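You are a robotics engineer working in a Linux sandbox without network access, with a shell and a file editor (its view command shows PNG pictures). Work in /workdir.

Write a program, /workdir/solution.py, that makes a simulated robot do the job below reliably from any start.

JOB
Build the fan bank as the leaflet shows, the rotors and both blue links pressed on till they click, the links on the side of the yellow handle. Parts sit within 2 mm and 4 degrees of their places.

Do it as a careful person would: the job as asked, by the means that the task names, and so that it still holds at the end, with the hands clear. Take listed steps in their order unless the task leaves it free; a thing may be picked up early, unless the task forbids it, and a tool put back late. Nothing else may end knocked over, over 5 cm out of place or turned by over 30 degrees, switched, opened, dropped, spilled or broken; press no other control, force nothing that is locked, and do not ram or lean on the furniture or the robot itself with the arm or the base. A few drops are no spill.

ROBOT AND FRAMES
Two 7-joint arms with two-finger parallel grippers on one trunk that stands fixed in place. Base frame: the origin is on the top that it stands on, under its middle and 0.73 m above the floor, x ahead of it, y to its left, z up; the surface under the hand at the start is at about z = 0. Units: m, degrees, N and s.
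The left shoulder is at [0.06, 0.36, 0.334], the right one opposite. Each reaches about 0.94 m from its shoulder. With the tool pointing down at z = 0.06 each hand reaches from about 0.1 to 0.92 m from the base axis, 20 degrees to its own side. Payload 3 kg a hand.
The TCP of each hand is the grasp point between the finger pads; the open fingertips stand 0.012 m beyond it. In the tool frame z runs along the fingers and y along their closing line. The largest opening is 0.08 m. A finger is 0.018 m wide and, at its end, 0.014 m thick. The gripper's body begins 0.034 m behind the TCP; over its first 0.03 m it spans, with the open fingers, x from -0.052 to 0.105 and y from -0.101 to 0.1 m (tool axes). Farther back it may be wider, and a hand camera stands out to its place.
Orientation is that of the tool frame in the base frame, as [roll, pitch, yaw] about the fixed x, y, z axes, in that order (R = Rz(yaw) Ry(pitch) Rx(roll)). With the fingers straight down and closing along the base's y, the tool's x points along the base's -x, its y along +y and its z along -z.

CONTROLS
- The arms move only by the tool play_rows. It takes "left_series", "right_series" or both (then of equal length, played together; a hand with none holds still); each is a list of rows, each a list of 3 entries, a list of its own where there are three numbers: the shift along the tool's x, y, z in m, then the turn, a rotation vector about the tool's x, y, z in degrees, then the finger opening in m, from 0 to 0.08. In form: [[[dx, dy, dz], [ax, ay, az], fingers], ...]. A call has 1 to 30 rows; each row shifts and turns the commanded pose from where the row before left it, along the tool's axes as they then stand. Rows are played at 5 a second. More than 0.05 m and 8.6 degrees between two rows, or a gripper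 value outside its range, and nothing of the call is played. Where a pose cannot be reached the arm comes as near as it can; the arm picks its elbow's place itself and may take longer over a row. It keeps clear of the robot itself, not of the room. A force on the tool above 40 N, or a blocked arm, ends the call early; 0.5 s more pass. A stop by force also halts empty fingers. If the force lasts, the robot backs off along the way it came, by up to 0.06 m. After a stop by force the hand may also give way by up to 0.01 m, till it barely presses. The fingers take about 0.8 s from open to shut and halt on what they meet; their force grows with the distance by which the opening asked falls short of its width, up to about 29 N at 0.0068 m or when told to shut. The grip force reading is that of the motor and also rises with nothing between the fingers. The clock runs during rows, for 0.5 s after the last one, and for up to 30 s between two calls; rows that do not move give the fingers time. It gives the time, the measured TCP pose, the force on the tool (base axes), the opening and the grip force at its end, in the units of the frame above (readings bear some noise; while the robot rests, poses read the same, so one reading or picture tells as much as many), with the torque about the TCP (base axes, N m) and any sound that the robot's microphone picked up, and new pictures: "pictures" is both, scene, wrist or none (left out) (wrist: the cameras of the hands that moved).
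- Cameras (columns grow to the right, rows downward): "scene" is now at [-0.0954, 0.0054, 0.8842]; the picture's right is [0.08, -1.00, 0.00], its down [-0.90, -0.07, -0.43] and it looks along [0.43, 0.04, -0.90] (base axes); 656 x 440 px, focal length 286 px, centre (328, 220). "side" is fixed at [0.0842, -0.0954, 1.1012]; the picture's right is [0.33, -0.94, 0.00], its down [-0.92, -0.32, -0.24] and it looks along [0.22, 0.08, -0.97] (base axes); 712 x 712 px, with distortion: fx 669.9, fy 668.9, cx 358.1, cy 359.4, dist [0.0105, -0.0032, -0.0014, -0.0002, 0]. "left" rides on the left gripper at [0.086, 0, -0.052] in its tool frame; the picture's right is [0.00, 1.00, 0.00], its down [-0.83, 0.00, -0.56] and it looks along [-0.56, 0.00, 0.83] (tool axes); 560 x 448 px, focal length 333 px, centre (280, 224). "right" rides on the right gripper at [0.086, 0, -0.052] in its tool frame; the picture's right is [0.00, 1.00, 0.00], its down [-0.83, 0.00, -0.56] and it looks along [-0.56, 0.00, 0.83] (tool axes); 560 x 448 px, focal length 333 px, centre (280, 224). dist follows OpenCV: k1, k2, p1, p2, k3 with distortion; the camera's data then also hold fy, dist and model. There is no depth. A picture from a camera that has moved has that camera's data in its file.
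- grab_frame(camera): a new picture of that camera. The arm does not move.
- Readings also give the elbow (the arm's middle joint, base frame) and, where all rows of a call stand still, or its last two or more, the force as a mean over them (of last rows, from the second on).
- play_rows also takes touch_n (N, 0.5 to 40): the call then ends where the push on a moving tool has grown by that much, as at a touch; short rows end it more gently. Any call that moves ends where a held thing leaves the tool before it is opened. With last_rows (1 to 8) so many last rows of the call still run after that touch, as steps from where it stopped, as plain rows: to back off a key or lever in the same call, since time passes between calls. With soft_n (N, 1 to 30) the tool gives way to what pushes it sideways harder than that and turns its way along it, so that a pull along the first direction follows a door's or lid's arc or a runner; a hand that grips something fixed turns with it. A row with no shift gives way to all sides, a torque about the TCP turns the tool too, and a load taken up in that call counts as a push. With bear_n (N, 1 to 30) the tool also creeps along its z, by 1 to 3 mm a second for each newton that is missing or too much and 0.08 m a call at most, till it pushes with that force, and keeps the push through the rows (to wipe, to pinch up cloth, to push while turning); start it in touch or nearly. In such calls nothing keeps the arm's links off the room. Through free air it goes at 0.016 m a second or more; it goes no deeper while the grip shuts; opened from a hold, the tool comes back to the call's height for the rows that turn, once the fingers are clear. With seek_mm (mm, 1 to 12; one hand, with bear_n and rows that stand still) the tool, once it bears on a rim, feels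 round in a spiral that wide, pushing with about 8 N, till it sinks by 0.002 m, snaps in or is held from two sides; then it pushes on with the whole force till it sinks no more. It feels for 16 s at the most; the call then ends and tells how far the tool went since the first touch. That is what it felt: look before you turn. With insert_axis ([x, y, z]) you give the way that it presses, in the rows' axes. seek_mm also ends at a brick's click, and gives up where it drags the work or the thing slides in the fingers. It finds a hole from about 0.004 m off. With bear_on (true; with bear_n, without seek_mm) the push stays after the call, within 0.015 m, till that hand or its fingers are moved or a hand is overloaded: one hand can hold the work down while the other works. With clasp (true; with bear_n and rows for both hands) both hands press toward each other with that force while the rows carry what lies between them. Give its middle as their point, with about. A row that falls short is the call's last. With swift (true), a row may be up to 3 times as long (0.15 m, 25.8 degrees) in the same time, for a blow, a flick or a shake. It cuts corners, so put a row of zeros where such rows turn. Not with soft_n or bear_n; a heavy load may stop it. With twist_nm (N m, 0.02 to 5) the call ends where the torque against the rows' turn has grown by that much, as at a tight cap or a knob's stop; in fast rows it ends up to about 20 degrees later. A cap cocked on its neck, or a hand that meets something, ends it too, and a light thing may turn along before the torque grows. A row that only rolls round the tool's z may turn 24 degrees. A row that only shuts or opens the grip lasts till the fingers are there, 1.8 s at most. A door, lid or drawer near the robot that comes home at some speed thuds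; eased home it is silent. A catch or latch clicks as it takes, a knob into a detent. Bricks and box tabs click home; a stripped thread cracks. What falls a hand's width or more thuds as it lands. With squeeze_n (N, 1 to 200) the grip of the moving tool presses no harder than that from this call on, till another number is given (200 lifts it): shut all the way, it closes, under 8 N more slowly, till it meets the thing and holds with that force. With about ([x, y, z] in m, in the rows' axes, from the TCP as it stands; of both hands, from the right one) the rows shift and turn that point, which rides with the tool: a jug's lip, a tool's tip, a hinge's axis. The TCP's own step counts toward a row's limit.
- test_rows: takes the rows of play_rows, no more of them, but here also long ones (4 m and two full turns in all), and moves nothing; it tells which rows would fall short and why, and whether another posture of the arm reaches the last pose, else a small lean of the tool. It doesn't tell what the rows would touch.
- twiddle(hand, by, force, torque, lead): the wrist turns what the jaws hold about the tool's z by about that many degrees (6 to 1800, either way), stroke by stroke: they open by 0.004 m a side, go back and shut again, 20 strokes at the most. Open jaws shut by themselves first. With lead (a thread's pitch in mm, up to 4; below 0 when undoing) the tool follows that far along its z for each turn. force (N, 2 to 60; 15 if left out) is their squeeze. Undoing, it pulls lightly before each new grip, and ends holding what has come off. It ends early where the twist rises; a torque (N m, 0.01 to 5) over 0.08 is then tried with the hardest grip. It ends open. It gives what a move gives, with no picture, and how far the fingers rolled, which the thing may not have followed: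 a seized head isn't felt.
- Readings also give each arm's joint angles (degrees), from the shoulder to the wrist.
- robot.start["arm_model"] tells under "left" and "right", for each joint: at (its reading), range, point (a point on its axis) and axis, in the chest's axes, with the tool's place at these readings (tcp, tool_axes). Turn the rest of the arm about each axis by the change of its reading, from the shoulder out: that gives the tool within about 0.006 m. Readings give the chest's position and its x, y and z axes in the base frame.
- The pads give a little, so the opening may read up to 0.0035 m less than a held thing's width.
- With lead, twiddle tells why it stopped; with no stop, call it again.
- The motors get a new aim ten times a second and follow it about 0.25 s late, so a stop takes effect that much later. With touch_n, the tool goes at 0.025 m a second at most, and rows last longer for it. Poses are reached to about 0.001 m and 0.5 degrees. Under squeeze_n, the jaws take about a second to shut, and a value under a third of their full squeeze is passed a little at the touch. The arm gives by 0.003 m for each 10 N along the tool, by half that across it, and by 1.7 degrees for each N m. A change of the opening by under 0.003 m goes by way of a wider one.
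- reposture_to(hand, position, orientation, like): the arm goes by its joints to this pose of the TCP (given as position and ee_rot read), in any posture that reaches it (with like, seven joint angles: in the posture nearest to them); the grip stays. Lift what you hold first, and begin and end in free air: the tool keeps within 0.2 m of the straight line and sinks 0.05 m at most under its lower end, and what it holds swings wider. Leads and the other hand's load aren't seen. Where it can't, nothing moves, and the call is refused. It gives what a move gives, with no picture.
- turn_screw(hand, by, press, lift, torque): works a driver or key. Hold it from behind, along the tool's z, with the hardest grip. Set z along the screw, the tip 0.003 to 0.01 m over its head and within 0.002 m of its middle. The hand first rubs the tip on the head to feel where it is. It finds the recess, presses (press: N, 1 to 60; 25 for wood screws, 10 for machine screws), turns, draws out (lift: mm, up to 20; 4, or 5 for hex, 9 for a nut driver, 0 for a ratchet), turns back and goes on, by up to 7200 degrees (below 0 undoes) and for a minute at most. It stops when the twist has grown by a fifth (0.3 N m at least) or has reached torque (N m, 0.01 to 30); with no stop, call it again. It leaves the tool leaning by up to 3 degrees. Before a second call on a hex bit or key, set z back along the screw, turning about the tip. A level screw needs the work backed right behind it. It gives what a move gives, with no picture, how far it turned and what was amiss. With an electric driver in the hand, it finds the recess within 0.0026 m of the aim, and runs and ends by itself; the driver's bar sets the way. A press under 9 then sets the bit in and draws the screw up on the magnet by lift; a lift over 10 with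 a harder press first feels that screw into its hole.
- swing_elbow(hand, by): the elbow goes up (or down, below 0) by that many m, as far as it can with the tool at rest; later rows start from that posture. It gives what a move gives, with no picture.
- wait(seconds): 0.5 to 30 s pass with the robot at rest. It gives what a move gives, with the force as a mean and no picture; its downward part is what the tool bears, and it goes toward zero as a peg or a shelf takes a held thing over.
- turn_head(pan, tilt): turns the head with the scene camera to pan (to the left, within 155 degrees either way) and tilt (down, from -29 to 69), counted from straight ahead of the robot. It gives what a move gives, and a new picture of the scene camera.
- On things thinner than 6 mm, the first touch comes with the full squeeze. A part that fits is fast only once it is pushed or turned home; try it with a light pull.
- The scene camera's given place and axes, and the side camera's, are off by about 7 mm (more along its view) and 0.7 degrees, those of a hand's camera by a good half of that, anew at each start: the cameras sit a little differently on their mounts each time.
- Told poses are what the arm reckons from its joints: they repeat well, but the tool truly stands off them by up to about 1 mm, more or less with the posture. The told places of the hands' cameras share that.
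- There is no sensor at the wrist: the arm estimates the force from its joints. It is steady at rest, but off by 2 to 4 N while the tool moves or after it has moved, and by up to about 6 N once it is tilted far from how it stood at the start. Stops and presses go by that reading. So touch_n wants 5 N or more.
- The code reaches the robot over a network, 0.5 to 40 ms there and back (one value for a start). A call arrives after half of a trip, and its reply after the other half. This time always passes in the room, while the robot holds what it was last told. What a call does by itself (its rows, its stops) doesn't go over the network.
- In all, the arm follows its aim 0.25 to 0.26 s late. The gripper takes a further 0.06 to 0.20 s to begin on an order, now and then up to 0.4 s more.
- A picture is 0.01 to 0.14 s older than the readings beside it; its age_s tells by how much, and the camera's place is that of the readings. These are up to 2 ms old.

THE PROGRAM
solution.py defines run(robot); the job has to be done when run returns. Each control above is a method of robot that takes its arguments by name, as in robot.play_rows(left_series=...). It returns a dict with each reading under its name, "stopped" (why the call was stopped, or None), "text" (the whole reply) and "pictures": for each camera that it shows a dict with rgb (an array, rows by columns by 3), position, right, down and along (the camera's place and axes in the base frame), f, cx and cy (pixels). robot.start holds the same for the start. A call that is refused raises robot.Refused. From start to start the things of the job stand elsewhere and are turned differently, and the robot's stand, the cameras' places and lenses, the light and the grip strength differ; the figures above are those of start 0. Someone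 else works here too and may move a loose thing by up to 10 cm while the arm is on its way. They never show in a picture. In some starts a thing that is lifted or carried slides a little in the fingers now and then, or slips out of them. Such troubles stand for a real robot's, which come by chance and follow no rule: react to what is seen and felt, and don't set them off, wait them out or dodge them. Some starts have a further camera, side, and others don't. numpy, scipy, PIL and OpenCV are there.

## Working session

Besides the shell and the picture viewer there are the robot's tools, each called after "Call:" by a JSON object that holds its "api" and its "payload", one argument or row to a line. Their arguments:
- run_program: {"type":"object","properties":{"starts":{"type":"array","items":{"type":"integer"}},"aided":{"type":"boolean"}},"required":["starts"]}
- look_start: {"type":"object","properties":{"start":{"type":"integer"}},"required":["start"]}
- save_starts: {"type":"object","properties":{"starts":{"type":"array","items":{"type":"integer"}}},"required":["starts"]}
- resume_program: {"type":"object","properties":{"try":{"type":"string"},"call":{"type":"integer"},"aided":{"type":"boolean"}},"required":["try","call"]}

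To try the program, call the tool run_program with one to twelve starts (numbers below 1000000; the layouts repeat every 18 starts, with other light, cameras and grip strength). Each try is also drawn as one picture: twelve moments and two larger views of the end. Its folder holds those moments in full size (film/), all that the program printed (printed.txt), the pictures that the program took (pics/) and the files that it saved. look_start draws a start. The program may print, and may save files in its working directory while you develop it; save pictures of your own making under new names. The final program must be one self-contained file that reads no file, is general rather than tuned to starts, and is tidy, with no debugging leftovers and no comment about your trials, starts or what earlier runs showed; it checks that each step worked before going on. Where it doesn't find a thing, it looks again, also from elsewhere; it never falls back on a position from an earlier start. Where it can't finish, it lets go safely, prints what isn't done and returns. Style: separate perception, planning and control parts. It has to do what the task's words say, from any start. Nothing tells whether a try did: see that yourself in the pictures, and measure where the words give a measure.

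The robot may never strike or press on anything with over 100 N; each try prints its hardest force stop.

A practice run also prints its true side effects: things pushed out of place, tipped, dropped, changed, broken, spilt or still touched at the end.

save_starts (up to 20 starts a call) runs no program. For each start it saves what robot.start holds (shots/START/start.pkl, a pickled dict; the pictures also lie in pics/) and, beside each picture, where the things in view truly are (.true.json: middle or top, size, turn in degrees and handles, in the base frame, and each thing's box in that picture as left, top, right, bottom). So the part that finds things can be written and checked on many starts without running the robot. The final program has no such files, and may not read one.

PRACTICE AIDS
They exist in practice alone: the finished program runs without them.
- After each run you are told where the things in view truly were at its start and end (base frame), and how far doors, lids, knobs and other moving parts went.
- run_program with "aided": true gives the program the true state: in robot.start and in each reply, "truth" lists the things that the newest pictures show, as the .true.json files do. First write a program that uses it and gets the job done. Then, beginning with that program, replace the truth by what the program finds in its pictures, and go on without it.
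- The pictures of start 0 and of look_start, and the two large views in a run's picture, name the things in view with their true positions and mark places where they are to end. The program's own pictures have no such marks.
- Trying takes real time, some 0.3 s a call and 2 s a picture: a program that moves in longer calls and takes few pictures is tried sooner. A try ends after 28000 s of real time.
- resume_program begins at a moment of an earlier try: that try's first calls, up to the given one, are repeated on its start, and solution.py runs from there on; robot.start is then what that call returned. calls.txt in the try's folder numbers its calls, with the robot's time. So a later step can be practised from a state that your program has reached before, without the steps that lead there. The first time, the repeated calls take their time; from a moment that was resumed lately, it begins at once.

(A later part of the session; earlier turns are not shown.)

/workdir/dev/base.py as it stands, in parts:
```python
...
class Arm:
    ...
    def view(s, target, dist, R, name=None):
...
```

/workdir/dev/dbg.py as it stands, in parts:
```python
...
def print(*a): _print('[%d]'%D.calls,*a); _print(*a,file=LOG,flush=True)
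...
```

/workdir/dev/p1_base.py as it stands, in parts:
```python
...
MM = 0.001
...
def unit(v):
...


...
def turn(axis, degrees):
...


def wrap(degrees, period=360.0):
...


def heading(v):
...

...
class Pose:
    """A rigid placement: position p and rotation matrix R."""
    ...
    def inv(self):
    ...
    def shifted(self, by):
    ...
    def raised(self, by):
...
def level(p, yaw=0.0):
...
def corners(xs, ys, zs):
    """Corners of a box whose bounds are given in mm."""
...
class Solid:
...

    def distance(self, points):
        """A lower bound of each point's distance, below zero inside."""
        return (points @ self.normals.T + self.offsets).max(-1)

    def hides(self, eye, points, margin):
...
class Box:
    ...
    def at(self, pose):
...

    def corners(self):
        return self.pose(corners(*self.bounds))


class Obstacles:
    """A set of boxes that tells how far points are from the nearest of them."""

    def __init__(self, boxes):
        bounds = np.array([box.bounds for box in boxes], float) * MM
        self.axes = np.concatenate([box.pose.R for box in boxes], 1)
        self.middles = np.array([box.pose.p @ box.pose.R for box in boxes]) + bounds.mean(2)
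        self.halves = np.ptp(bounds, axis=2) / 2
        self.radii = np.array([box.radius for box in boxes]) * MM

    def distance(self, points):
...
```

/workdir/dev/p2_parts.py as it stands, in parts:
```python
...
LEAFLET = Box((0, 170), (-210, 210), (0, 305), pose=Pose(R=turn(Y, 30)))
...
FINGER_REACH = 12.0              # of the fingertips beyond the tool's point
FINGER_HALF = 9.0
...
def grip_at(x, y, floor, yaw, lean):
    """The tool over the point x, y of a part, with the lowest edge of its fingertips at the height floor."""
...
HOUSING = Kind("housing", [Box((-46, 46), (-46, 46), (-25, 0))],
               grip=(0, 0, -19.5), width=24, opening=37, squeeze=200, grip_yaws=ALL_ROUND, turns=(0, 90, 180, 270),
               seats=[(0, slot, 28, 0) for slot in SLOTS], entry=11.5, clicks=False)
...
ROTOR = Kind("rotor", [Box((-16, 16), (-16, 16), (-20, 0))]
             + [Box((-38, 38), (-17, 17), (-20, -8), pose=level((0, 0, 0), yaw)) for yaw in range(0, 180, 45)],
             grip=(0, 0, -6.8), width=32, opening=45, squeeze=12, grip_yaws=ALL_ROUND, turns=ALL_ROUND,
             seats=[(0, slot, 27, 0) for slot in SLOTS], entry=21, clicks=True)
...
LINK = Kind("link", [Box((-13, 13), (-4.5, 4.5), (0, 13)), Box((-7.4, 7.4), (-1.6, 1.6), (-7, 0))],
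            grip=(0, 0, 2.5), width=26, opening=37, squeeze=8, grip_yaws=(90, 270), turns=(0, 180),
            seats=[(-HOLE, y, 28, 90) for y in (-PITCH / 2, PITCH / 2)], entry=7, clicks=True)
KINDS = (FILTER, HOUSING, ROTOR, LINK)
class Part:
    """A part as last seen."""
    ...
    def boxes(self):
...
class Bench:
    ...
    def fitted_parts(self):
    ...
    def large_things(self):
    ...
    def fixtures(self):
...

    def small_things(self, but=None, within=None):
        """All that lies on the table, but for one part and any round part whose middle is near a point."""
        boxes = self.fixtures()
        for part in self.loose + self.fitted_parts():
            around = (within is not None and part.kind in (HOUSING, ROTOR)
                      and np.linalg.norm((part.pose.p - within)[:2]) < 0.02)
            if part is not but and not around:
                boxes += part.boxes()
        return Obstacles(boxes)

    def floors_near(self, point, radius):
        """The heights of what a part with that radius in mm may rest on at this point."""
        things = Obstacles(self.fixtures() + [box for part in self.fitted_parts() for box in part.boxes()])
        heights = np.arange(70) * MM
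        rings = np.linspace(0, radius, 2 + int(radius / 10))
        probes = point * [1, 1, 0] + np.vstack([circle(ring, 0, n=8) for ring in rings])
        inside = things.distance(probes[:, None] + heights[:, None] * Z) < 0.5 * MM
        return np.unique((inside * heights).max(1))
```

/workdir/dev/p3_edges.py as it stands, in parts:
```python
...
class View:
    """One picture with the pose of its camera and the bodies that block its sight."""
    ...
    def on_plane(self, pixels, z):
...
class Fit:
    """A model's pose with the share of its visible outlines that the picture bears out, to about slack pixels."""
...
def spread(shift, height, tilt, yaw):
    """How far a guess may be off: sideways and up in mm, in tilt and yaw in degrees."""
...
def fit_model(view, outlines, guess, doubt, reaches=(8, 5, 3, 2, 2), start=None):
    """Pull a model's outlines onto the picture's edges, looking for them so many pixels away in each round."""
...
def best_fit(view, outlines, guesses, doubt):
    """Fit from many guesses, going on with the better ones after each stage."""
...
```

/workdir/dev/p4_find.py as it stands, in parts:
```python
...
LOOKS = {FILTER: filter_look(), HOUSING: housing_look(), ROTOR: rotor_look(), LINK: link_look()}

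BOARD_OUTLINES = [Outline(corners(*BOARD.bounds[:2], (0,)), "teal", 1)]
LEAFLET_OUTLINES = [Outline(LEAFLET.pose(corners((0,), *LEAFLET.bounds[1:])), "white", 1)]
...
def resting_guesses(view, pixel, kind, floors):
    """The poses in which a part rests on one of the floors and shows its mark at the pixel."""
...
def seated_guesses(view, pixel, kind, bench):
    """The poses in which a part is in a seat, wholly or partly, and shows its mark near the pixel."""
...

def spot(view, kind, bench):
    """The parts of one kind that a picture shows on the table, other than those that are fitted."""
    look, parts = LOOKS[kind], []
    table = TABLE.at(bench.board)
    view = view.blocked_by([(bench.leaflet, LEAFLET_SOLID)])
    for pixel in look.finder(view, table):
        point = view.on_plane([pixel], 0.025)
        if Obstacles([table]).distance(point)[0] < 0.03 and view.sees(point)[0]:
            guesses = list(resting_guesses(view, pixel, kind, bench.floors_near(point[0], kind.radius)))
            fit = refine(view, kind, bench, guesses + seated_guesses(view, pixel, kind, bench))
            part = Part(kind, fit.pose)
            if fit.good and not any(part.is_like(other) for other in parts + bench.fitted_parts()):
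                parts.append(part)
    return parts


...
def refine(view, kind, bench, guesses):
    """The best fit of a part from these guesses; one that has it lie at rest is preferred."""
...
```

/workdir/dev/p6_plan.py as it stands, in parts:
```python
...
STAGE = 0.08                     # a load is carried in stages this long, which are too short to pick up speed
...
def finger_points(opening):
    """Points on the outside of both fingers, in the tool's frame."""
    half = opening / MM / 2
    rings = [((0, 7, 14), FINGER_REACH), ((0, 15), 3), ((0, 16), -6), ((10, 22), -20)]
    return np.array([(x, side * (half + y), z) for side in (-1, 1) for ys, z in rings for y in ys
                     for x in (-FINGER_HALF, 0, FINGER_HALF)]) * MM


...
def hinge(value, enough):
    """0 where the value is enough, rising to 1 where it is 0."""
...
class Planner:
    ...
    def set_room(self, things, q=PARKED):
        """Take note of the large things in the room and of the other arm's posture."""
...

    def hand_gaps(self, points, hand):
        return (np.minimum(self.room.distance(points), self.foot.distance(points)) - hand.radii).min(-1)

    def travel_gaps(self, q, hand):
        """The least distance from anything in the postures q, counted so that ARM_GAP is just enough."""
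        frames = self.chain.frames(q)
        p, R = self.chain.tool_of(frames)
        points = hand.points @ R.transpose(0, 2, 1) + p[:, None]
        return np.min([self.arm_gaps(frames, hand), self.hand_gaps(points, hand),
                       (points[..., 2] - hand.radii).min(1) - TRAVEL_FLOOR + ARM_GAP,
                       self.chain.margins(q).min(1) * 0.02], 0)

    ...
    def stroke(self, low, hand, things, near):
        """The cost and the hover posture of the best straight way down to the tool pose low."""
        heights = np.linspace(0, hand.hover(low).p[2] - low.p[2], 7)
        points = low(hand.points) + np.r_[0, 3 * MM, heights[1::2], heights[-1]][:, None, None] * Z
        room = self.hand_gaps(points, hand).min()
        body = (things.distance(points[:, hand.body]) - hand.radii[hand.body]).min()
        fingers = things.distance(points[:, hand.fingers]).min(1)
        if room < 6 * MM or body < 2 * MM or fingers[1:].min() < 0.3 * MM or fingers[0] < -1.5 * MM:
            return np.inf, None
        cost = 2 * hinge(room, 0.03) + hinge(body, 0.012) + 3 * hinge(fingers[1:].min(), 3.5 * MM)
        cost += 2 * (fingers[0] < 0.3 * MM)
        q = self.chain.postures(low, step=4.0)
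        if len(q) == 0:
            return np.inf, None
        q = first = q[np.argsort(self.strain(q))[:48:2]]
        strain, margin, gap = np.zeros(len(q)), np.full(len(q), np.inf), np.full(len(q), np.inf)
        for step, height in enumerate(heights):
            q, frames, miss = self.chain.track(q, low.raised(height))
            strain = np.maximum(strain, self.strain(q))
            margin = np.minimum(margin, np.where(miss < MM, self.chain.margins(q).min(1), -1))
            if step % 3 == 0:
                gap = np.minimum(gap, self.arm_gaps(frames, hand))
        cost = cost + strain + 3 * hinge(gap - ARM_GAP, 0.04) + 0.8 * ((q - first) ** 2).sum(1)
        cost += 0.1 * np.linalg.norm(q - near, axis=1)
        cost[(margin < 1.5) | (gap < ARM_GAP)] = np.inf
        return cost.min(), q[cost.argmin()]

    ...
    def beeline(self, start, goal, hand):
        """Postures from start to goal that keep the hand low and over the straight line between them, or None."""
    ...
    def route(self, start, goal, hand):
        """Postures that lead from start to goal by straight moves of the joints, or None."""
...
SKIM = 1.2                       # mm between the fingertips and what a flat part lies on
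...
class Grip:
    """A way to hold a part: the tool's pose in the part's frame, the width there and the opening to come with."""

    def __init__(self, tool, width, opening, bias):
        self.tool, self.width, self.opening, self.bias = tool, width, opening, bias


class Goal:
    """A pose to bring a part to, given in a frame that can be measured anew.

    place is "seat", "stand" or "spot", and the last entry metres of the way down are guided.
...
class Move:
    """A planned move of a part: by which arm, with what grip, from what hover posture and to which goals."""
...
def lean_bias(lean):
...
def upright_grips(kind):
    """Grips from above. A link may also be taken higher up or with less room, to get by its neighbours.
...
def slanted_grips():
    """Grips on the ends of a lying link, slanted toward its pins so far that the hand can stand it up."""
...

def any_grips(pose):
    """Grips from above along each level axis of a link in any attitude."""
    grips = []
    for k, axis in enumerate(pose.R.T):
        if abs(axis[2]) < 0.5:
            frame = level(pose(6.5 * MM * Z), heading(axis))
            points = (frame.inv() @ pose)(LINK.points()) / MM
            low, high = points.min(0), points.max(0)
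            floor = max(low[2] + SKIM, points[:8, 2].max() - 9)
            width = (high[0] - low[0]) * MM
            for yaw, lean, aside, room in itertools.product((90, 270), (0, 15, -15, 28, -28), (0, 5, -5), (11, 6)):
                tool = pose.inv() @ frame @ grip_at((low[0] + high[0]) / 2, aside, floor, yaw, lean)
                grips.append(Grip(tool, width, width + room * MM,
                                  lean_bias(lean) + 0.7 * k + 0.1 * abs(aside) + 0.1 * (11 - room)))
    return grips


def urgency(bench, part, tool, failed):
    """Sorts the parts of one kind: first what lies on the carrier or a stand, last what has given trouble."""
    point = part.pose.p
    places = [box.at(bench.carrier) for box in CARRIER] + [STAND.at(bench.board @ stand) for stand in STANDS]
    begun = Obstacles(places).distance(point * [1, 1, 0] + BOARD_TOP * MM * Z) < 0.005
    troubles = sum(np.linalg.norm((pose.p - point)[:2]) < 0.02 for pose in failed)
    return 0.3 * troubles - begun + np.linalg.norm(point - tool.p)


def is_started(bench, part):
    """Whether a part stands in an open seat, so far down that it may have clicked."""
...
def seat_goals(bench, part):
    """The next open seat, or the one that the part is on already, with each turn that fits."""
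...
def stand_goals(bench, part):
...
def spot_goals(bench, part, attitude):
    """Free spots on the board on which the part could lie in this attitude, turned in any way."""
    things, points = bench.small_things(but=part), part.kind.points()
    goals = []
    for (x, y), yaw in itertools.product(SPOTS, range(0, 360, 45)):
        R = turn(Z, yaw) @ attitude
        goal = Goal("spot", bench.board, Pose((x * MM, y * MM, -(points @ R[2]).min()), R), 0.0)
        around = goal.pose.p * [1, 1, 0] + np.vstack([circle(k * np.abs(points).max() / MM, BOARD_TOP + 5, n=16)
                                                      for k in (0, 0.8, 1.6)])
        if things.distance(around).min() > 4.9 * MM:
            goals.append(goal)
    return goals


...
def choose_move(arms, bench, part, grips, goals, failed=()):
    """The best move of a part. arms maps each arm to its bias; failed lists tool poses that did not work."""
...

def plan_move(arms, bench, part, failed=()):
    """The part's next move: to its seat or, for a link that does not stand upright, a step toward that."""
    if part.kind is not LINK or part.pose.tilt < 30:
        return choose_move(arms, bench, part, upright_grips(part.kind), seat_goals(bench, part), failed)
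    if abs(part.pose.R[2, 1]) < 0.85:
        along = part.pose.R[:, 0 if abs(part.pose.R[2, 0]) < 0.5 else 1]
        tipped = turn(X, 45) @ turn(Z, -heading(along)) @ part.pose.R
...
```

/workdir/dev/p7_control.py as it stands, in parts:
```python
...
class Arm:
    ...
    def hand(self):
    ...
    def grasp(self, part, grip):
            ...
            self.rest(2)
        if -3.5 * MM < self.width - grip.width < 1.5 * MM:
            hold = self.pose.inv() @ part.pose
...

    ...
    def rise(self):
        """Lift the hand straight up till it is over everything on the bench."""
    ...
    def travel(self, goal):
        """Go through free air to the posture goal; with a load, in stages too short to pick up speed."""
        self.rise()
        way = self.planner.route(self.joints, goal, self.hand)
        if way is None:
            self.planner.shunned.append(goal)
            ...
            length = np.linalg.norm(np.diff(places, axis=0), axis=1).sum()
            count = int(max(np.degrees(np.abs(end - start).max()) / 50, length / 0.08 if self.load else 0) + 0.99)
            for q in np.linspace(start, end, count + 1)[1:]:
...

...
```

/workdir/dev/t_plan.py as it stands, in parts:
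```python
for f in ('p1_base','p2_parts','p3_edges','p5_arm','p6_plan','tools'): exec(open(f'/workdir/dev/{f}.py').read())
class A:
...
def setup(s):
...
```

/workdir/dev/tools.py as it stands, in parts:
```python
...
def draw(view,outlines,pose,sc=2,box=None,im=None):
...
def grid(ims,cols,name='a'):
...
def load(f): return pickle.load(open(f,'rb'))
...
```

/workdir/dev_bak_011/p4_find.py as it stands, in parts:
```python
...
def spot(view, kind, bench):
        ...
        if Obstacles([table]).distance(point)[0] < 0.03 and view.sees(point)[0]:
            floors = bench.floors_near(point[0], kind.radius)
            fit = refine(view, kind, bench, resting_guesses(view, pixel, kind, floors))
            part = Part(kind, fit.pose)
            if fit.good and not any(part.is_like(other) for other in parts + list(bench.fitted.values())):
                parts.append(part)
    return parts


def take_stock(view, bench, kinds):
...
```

```bash
cd /workdir && python - <<'E'
p='/workdir/dev/p6_plan.py'
s=open(p).read()

s=s.replace('''    rings = [((0, 7, 14), FINGER_REACH), ((0, 15), 3), ((0, 16), -6), ((10, 22), -20)]
''','''    rings = [((0, 7, 14), FINGER_REACH), ((0, 14), 7.5), ((0, 15), 3), ((0, 15), -1.5), ((0, 16), -6), ((10, 22), -20)]
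''')

s=s.replace('''        room = self.hand_gaps(points, hand).min()
        body =''','''        room = np.delete(self.room_gaps(points, hand), hand.fingers, -1).min()
        body =''')
s=s.replace('''    def hand_gaps(self, points, hand):
        return (np.minimum(self.room.distance(points), self.foot.distance(points)) - hand.radii).min(-1)
''','''    def room_gaps(self, points, hand):
        return np.minimum(self.room.distance(points), self.foot.distance(points)) - hand.radii
''')
s=s.replace("self.hand_gaps(points, hand),\n","self.room_gaps(points, hand).min(1),\n")

a=s.index('def any_grips(pose):'); b=s.index('def urgency(')
s=s[:a]+'''def pinches(bench, part):
    """Grips from above on a link in any attitude, each as deep as the things around let the fingertips go.

    The fingers close along the link's own axes or, to fit into a gap, along the board's.
    """
    things, pose = bench.small_things(but=part), part.pose
    points, body = pose(LINK.points()), pose(LINK.boxes[0].lattice(2.5))
    floors = np.arange(max(points[:, 2].min() / MM + SKIM, body[:, 2].max() / MM - 14), body[:, 2].max() / MM + 20)
    lines = [heading(axis) for axis in pose.R.T if abs(axis[2]) < 0.7]
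    lines += [yaw for yaw in bench.board.yaw + np.array([0, 90]) if np.abs(wrap(yaw - np.array(lines), 180)).min() > 4]
    grips = []
    for line, side, lean, room in itertools.product(lines, (90, 270), (0, 12, -12, 18, -18, 28, -28), (11, 6)):
        frame = level(body.mean(0) * [1, 1, 0], line)
        span = frame.inv()(points)[:, 0]
        width, askew = np.ptp(span), np.abs(frame.R[:, 0] @ pose.R).max()
        for aside in range(-8, 9, 2):
            tool = frame @ grip_at((span.min() + span.max()) / 2 / MM, aside, 0, side, lean)
            gaps = things.distance(tool(finger_points(width + room * MM)) + floors[:, None, None] * MM * Z).min(1)
            clear = np.minimum.accumulate(gaps[::-1])[::-1] > 1.0 * MM
            tool = tool.raised(floors[clear.argmax()] * MM)
            x, _, z = tool.inv()(body).T / MM
            held = np.mean((np.abs(x) < FINGER_HALF) & (z < FINGER_REACH - 0.5))
            if clear.any() and held > 0.2:
                bias = 4 * hinge(held, 0.9) + 12 * (1 - askew) + lean_bias(lean) + 0.1 * (11 - room)
                grips.append(Grip(pose.inv() @ tool, width, width + room * MM, bias + 0.03 * abs(aside), 7 * MM))
    return grips


def troubles_with(part, failed):
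    return sum(np.linalg.norm((pose.p - part.pose.p)[:2]) < 0.02 for pose in failed)


'''+s[b:]
s=s.replace('''    troubles = sum(np.linalg.norm((pose.p - point)[:2]) < 0.02 for pose in failed)
    return 0.3 * troubles - begun''','''    return 0.3 * troubles_with(part, failed) - begun''')

s=s.replace('''    """A way to hold a part: the tool's pose in the part's frame, the width there and the opening to come with."""

    def __init__(self, tool, width, opening, bias):
        self.tool, self.width, self.opening, self.bias = tool, width, opening, bias
''','''    """A way to hold a part: the tool's pose in the part's frame, the width there and the opening to come with.

    least is the narrowest reading that still means a hold.
    """

    def __init__(self, tool, width, opening, bias, least=None):
        self.tool, self.width, self.opening, self.bias = tool, width, opening, bias
        self.least = least or width - 3.5 * MM
''')

a=s.index('def plan_move(')
s=s[:a]+'''def standing_move(arms, bench, part, failed):
    """Stand a lying link up in a stand or, where that is awkward, first lay it on a better spot."""
    if part.pose.R[2, 1] < 0:
        part.pose = part.pose @ level((0, 0, 0), 180)
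    stands = stand_goals(bench, part)
    direct = choose_move(arms, bench, part, slanted_grips(), stands, failed)
    if direct.cost < 4.0:
        return direct
    others, spots = copy.copy(bench), spot_goals(bench, part, turn(X, 90))[:32]
    others.loose = [other for other in bench.loose if other is not part]
    for goal in spots:
        goal.bias = 1.0 + choose_move(arms, others, Part(LINK, goal.pose), slanted_grips()[:1], stands).cost
    spots = sorted(spots, key=lambda goal: goal.bias)[:4]
    detour = choose_move(arms, bench, part, pinches(bench, part), spots, failed)
    return min(direct, detour, key=lambda move: move.cost)


def clearing_move(arms, bench, part, failed):
    """Bring a link out onto a free spot. One that is on its end or its head is best let go there tipped over."""
    R = part.pose.R
    spots = spot_goals(bench, part, R)[:16]
    if abs(R[2, 0]) > 0.9 or R[2, 2] < -0.9:
        for goal in spots:
            goal.bias = 6.0
        spots = spot_goals(bench, part, turn(X, 45) @ turn(Z, -heading(R[:, int(abs(R[2, 0]) > 0.9)])) @ R)[:16] + spots
    return choose_move(arms, bench, part, pinches(bench, part), spots, failed)


def plan_move(arms, bench, part, failed=()):
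    """The part's next move: to its seat or, for a link that does not stand upright, a step toward that."""
    move = Move()
    if part.kind is not LINK or part.pose.tilt < 30:
        move = choose_move(arms, bench, part, upright_grips(part.kind), seat_goals(bench, part), failed)
    elif abs(part.pose.R[2, 1]) > 0.95:
        move = standing_move(arms, bench, part, failed)
    if part.kind is LINK and (move.arm is None or troubles_with(part, failed) > 1 and not is_started(bench, part)):
        clearing = clearing_move(arms, bench, part, failed)
        move = clearing if clearing.arm else move
    return move
'''
open(p,'w').write(s)

p='/workdir/dev/p1_base.py'
s=open(p).read()
s=s.replace('''    def corners(self):
        return self.pose(corners(*self.bounds))
''','''    def corners(self):
        return self.pose(corners(*self.bounds))

    def lattice(self, spacing):
        """Points that fill the box, about that many mm apart."""
        rows = [np.linspace(*bounds, 1 + int(np.ceil(np.ptp(bounds) / spacing))) for bounds in self.bounds]
        return self.pose(corners(*rows))
''')
open(p,'w').write(s)

p='/workdir/dev/p2_parts.py'
s=open(p).read()
s=s.replace('''        boxes = self.fixtures()
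        for part in self.loose''','''        boxes = self.fixtures() + [LEAFLET.at(self.leaflet)]
        for part in self.loose''')
open(p,'w').write(s)

p='/workdir/dev/p7_control.py'
s=open(p).read()
s=s.replace("if -3.5 * MM < self.width - grip.width < 1.5 * MM:","if grip.least < self.width < grip.width + 1.5 * MM:")
s=s.replace('''        """Go through free air to the posture goal; with a load, in stages too short to pick up speed."""
        self.rise()
        way = self.planner.route(self.joints, goal, self.hand)
''','''        """Go through free air to the posture goal; with a load in short stages, and low and straight if possible."""
        self.rise()
        way = self.load and self.planner.beeline(self.joints, goal, self.hand)
        way = way or self.planner.route(self.joints, goal, self.hand)
''')
s=s.replace("length / 0.08 if self.load else 0) + 0.99)","length / STAGE if self.load else 0) + 0.9)")
open(p,'w').write(s)
E
grep -n "count = int(max(np.degrees" -A3 dev/p7_control.py
cat > dev/t_gap.py <<'E'
exec(open('/workdir/dev/t_plan.py').read().split("if __name__")[0])
def case(s,c,R,name,leaf=0):
    bench,arms=setup(s); bench.loose=[]; bench.fitted=[(k,i) for k in KINDS[:3] for i in range(len(k.seats))]
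    bench.leaflet_on_board=bench.leaflet_on_board.shifted(leaf*MM*X)
    for a in arms: a.planner.set_room(bench.large_things())
    part=Part(LINK,Pose(c,R)@Pose([0,0,-0.003])); bench.loose.append(part)
    t0=time.time(); m=plan_move({a:0 for a in arms},bench,part)
    if not m.arm: print(name,'NONE %.1fs'%(time.time()-t0)); return
    t=part.pose@m.grip.tool; th=bench.small_things(part)
    print(name,m.arm.side,'cost %.1f bias %.1f'%(m.cost,m.grip.bias),'tool',ps(t),'w %.1f open %.1f'%(m.grip.width*1000,m.grip.opening*1000),m.goals[0].place,'gap %.1f tip %.1f'%(th.distance(t(finger_points(m.grip.opening))).min()*1000,t(finger_points(m.grip.opening))[:,2].min()*1000),'%.1fs'%(time.time()-t0),flush=True)
if __name__=='__main__':
  for leaf in (0,-5):
    case(15,[0.522+leaf/2000,-0.03,0.0045],turn(Z,97)@turn(X,90),'411',leaf)
    case(15,[0.522+leaf/2000,-0.03,0.0045],turn(Z,-90)@turn(X,90),'411b',leaf)
    case(4,[0.516,-0.302,0.014],turn(Z,177)@turn(Y,-35)@turn(X,90),'400',leaf)
    case(4,[0.516,-0.202,0.014],turn(Z,177)@turn(Y,-35)@turn(X,90),'400b',leaf)
  case(4,[0.45,-0.40,0.027],turn(Z,17)@turn(Y,90),'end')
  case(4,[0.45,-0.40,0.024],turn(Z,17)@turn(X,180),'head')
  case(4,[0.516,-0.202,0.010],turn(Z,90),'upright in gap')
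  case(4,[0.516,-0.202,0.010],turn(Z,90)@turn(X,180),'head in gap')
  case(4,[0.32,-0.115,0.043],turn(Z,90)@turn(X,90),'on blades')
E
python dev/t_gap.py
```

```text
170:            count = int(max(np.degrees(np.abs(end - start).max()) / 50, length / STAGE if self.load else 0) + 0.9)
171-            for q in np.linspace(start, end, count + 1)[1:]:
172-                self.swing(q)
173-        self.rest()
411 left cost 5.1 bias 1.3 tool [523.5 -29.6  15.4] [180.  18. 180.] w 27.4 open 38.4 spot gap 1.2 tip 1.2 11.4s
411b left cost 4.7 bias 1.4 tool [520.5 -30.   15.4] [180.  18. 180.] w 26.0 open 37.0 spot gap 1.2 tip 1.2 7.4s
400 left cost 3.0 bias 2.2 tool [ 512.  -301.8   28.8] [180.  12. 177.] w 20.0 open 31.0 spot gap 1.1 tip 15.1 6.9s
400b left cost 3.0 bias 2.2 tool [ 512.  -201.8   28.8] [180.  12. 177.] w 20.0 open 31.0 spot gap 1.1 tip 15.1 7.5s
411 left cost 5.8 bias 1.7 tool [521.  -29.6  16.4] [180.  18. 180.] w 27.4 open 38.4 spot gap 1.1 tip 2.2 8.0s
411b left cost 5.7 bias 2.0 tool [520.  -30.   16.4] [180.  18. 180.] w 26.0 open 37.0 spot gap 1.4 tip 2.2 4.8s
400 left cost 3.1 bias 2.3 tool [ 510.  -301.7   28.8] [180.  12. 177.] w 20.0 open 31.0 spot gap 1.1 tip 15.1 5.2s
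400b left cost 3.1 bias 2.3 tool [ 510.  -201.7   28.8] [180.  12. 177.] w 20.0 open 31.0 spot gap 1.1 tip 15.1 5.7s
end right cost 1.2 bias 0.8 tool [ 453.3 -399.    38. ] [ 180.    0. -163.] w 9.0 open 20.0 spot gap 4.5 tip 26.0 6.7s
head right cost 0.8 bias 0.1 tool [ 448.8 -396.2   27.2] [180.   0. 107.] w 26.0 open 37.0 spot gap 1.2 tip 15.2 7.2s
upright in gap left cost 2.0 bias 1.0 tool [ 516.  -202.    28.4] [180.  10. 180.] w 26.0 open 37.0 seat gap 1.0 tip 15.0 0.9s
head in gap right cost 3.7 bias 2.3 tool [ 518.  -202.    21.4] [180.  18. 180.] w 26.0 open 37.0 spot gap 1.8 tip 7.2 7.1s
on blades left cost 0.7 bias 0.0 tool [ 328.6 -115.    54.5] [180. -45. 180.] w 26.0 open 37.0 stand gap -7.3 tip 39.7 0.1s
```

```bash
cd /workdir && python - <<'E'
p='/workdir/dev/p7_control.py'
s=open(p).read()
s=s.replace("if self.load else 0) + 0.9)","if self.load else 0) + 0.99)")
open(p,'w').write(s)

p='/workdir/dev/p1_base.py'
s=open(p).read()
s=s.replace('''    def __init__(self, boxes):
        bounds =''','''    def __init__(self, boxes):
        self.boxes = boxes
        bounds =''')
s=s.replace('''    def distance(self, points):
        beyond = np.abs((points @ self.axes).reshape(*points.shape[:-1], -1, 3) - self.middles) - self.halves
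        outside = np.sqrt((np.maximum(beyond, 0) ** 2).sum(-1))
        return (outside + np.minimum(beyond.max(-1), 0) - self.radii).min(-1)''','''    def distances(self, points):
        beyond = np.abs((points @ self.axes).reshape(*points.shape[:-1], -1, 3) - self.middles) - self.halves
        outside = np.sqrt((np.maximum(beyond, 0) ** 2).sum(-1))
        return outside + np.minimum(beyond.max(-1), 0) - self.radii

    def distance(self, points):
        return self.distances(points).min(-1)

    def around(self, point, reach):
        """Only the boxes that are at most so much farther from the point than the nearest one."""
        distances = self.distances(point)
        return Obstacles(list(itertools.compress(self.boxes, distances < distances.min() + reach)))''')
open(p,'w').write(s)

p='/workdir/dev/p2_parts.py'
s=open(p).read()
a=s.index('    def small_things('); b=s.index('    def floors_near(')
s=s[:a]+'''    def supports(self):
        """All that a part may rest on or lean against."""
        fitted = [box for part in self.fitted_parts() for box in part.boxes()]
        return self.fixtures() + fitted

    def small_things(self, but, within):
        """All that is on the table, but for one part and, if that is a fan's, the rest of the fan at a point."""
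        boxes = self.fixtures() + [LEAFLET.at(self.leaflet)]
        for part in self.loose + self.fitted_parts():
            same_fan = {part.kind, but.kind} <= {HOUSING, ROTOR} and np.linalg.norm((part.pose.p - within)[:2]) < 0.02
            if part is not but and not same_fan:
                boxes += part.boxes()
        return Obstacles(boxes)

'''+s[b:]
s=s.replace('''        """All that a part may rest on or lean against."""
        fitted = [box for part in self.fitted_parts() for box in part.boxes()]
        return self.fixtures() + fitted
''','''        """All that a part may rest on."""
        return Obstacles(self.fixtures() + [box for part in self.fitted_parts() for box in part.boxes()])
''')
s=s.replace('''        things = Obstacles(self.fixtures() + [box for part in self.fitted_parts() for box in part.boxes()])
        heights''','''        heights''')
s=s.replace("inside = things.distance(probes","inside = self.supports().distance(probes")
open(p,'w').write(s)

p='/workdir/dev/p6_plan.py'
s=open(p).read()
s=s.replace("things, pose = bench.small_things(but=part), part.pose","things, pose = bench.small_things(part, part.pose.p).around(part.pose.p, 0.05), part.pose")
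s=s.replace("things, points = bench.small_things(but=part), part.kind.points()","things, points = bench.small_things(part, part.pose.p), part.kind.points()")
open(p,'w').write(s)

p='/workdir/dev/p4_find.py'
s=open(p).read()
s=s.replace('''def spot(view, kind, bench):''','''def touching(view, pose, supports):
    """A link's pose, moved along the line of sight to where the link comes to rest on the supports."""
    sight = unit(pose.p - view.camera.p)
    shifts = np.arange(-30, 30)[:, None] * MM * sight
    sunk = supports.distance(pose(LINK_SKIN) + shifts[:, None]).min(1) < -0.8 * MM
    return pose.shifted(shifts[sunk.argmax() if sunk.any() else -1] - 0.8 * MM * sight)


def leaning_fit(view, pixel, floors, bench):
    """The best fit of a link that leans in any way on an edge between these floors and shows at the pixel."""
    look, mark = LOOKS[LINK], view.on_plane([pixel], floors.mean() + 7 * MM)[0]
    supports = bench.supports().around(mark, 0.04)
    guesses = [touching(view, Pose(mark - R @ look.mark, R), supports) for R in ANY_ATTITUDES]
    fit = best_fit(view, look.outlines, guesses, LEANING_DOUBT)
    return fit_model(view, look.outlines, touching(view, fit.pose, supports), LEANING_DOUBT, (3, 2, 2))


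def spot(view, kind, bench):''')
s=s.replace('''            guesses = list(resting_guesses(view, pixel, kind, bench.floors_near(point[0], kind.radius)))
            fit = refine(view, kind, bench, guesses + seated_guesses(view, pixel, kind, bench))
            part = Part(kind, fit.pose)
''','''            floors = bench.floors_near(point[0], kind.radius)
            guesses = [*resting_guesses(view, pixel, kind, floors), *seated_guesses(view, pixel, kind, bench)]
            fit = refine(view, kind, bench, guesses)
            if kind is LINK and len(floors) > 1:
                leaning = leaning_fit(view, pixel, floors, bench)
                fit = leaning if leaning.share > fit.share + 0.1 else fit
            part = Part(kind, fit.pose)
''')
s=s.replace('''BOARD_OUTLINES =''','''LINK_SKIN = np.vstack([box.lattice(4) for box in LINK.boxes])
ANY_ATTITUDES = [turn(Z, yaw) @ turn(Y, slope) @ turn(X, roll) for yaw in range(0, 360, 30)
                 for slope in (0, 30, 60) for roll in range(0, 360 if slope else 181, 45)]
LEANING_DOUBT = spread(3, 0.6, 15, 15)

BOARD_OUTLINES =''')
open(p,'w').write(s)
E
sed -i 's/th=bench.small_things(part)/th=bench.small_things(part,part.pose.p)/' dev/t_gap.py; python dev/t_gap.py
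cat > dev/t_x.py <<'E'
exec(open('/workdir/dev/t_plan.py').read().split("if __name__")[0])
ims=[]
for s,names in ((400,['495_left','553_right','558_right','613_right','616_right']),(411,['525_right','529_right','537_right'])):
    bench,arms=setup(s%18); bench.loose=[]; bench.fitted=[(k,i) for k in KINDS[:3] for i in range(len(k.seats))]+[(LINK,0)]
    for n in names:
        j=json.load(open(f'/workdir/runs/020_start{s}/pics/{n}.json')); j['rgb']=cv2.imread(f'/workdir/runs/020_start{s}/pics/{n}.png')[...,::-1]
        v=View(j); t0=time.time(); P=spot(v,LINK,bench)
        print(s,n,[(ps(p.pose@Pose([0,0,0.003])),'%.2f'%Fit(v,LOOKS[LINK].outlines,p.pose).share) for p in P],'%.1fs'%(time.time()-t0))
        for p in P: ims.append(draw(v,LOOKS[LINK].outlines,p.pose,5,(400,400)))
grid(ims,4)
E
python dev/t_x.py
```

```text
411 left cost 5.1 bias 1.3 tool [523.5 -29.6  15.4] [180.  18. 180.] w 27.4 open 38.4 spot gap 1.2 tip 1.2 7.5s
411b left cost 4.7 bias 1.4 tool [520.5 -30.   15.4] [180.  18. 180.] w 26.0 open 37.0 spot gap 1.2 tip 1.2 5.9s
400 left cost 3.0 bias 2.2 tool [ 512.  -301.8   28.8] [180.  12. 177.] w 20.0 open 31.0 spot gap 1.1 tip 15.1 4.8s
400b left cost 3.0 bias 2.2 tool [ 512.  -201.8   28.8] [180.  12. 177.] w 20.0 open 31.0 spot gap 1.1 tip 15.1 5.2s
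411 left cost 5.8 bias 1.7 tool [521.  -29.6  16.4] [180.  18. 180.] w 27.4 open 38.4 spot gap 1.1 tip 2.2 5.4s
411b left cost 5.7 bias 2.0 tool [520.  -30.   16.4] [180.  18. 180.] w 26.0 open 37.0 spot gap 1.4 tip 2.2 4.7s
400 left cost 3.1 bias 2.3 tool [ 510.  -301.7   28.8] [180.  12. 177.] w 20.0 open 31.0 spot gap 1.1 tip 15.1 4.4s
400b left cost 3.1 bias 2.3 tool [ 510.  -201.7   28.8] [180.  12. 177.] w 20.0 open 31.0 spot gap 1.1 tip 15.1 4.1s
end right cost 1.2 bias 0.8 tool [ 453.3 -399.    38. ] [ 180.    0. -163.] w 9.0 open 20.0 spot gap 4.5 tip 26.0 2.4s
head right cost 0.8 bias 0.1 tool [ 448.8 -396.2   27.2] [180.   0. 107.] w 26.0 open 37.0 spot gap 1.2 tip 15.2 3.6s
upright in gap left cost 2.0 bias 1.0 tool [ 516.  -202.    28.4] [180.  10. 180.] w 26.0 open 37.0 seat gap 1.0 tip 15.0 1.1s
head in gap right cost 3.7 bias 2.3 tool [ 518.  -202.    21.4] [180.  18. 180.] w 26.0 open 37.0 spot gap 1.8 tip 7.2 6.2s
on blades NONE 5.1sTraceback (most recent call last):
  File "/workdir/dev/t_x.py", line 7, in <module>
    v=View(j); t0=time.time(); P=spot(v,LINK,bench)
                                 ^^^^
NameError: name 'spot' is not defined. Did you mean: 'Shot'?
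```

View /workdir/v/a.png

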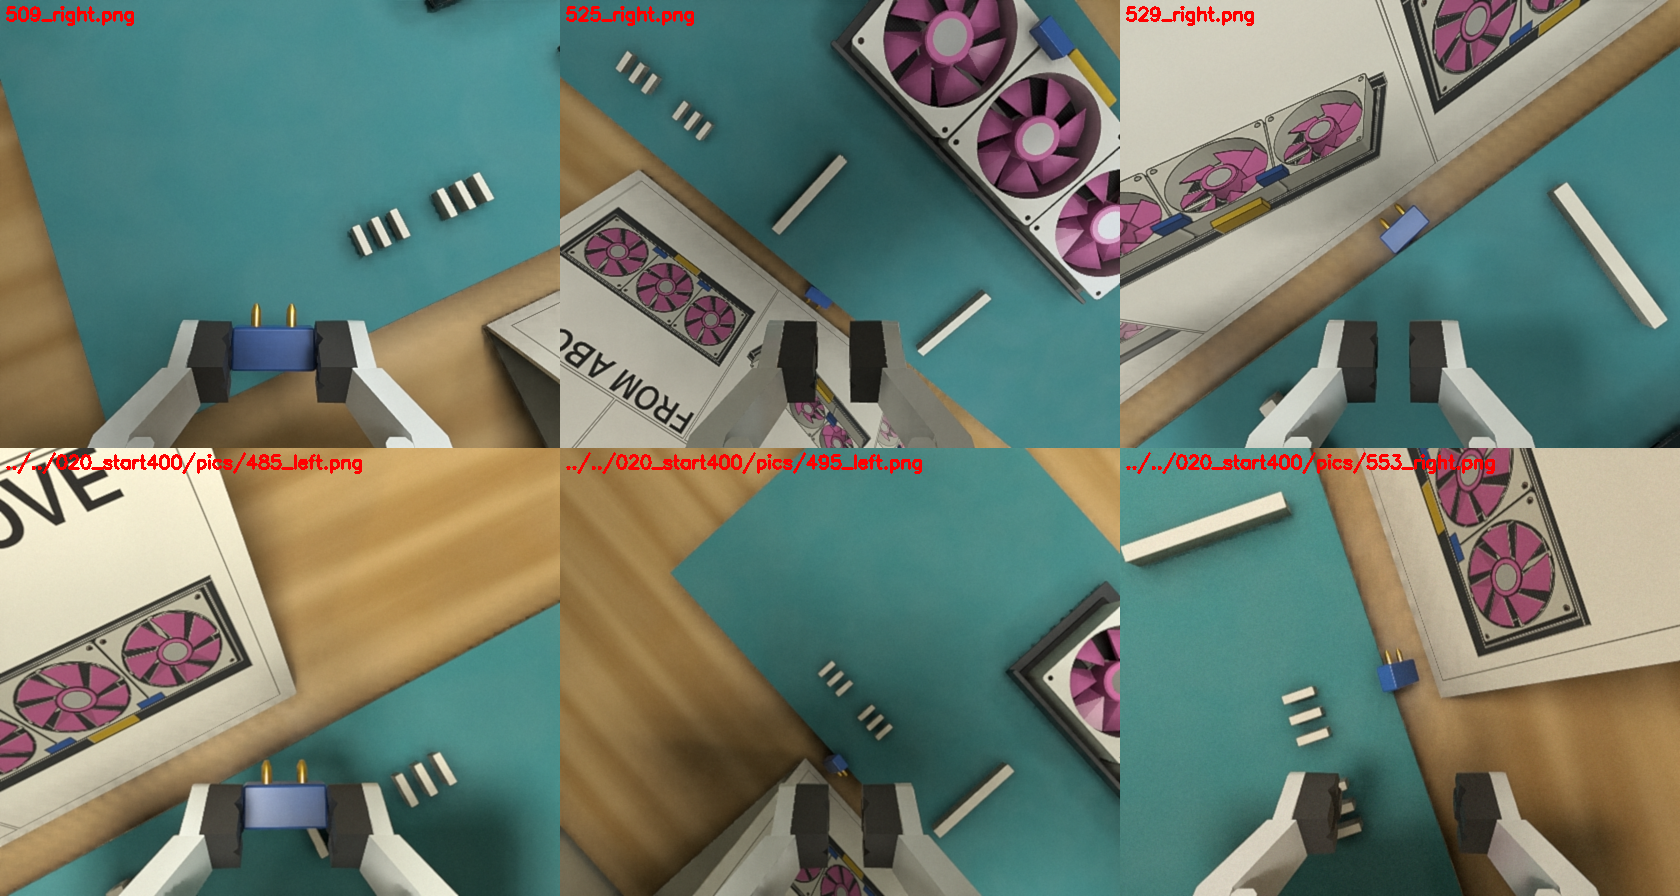

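```bash
cd /workdir && sed -i "s/'p3_edges','p5_arm'/'p3_edges','p4_find','p5_arm'/" dev/t_plan.py && python dev/t_x.py
```

```text
400 495_left [('[ 516.2 -299.1   13.4] [93.2 60.7 -3.4]', '0.74')] 3.7s
400 553_right [('[ 516.1 -301.4   12.6] [91.6 62.  -2.2]', '0.84')] 3.9s
400 558_right [('[ 516.8 -301.5   13.1] [92.6 61.  -5.7]', '0.70')] 3.5s
400 613_right [('[ 515.8 -301.7   12.6] [92.1 62.  -1.9]', '0.84')] 3.9s
400 616_right [('[ 516.8 -301.5   13.2] [90.9 61.6 -4.9]', '0.80')] 3.5s
411 525_right [('[251.6 -56.5  29. ] [ -0.   -0.  -90.2]', '0.58'), ('[516.7 -37.2  12.1] [  21.   -35.1 -102.5]', '0.87')] 9.8s
411 529_right [('[523.3 -29.    4.5] [ 90.   -0.  -83.3]', '0.93')] 0.5s
411 537_right [('[523.4 -29.5   4.5] [ 90.    0.  -83.1]', '0.92')] 0.5s
```

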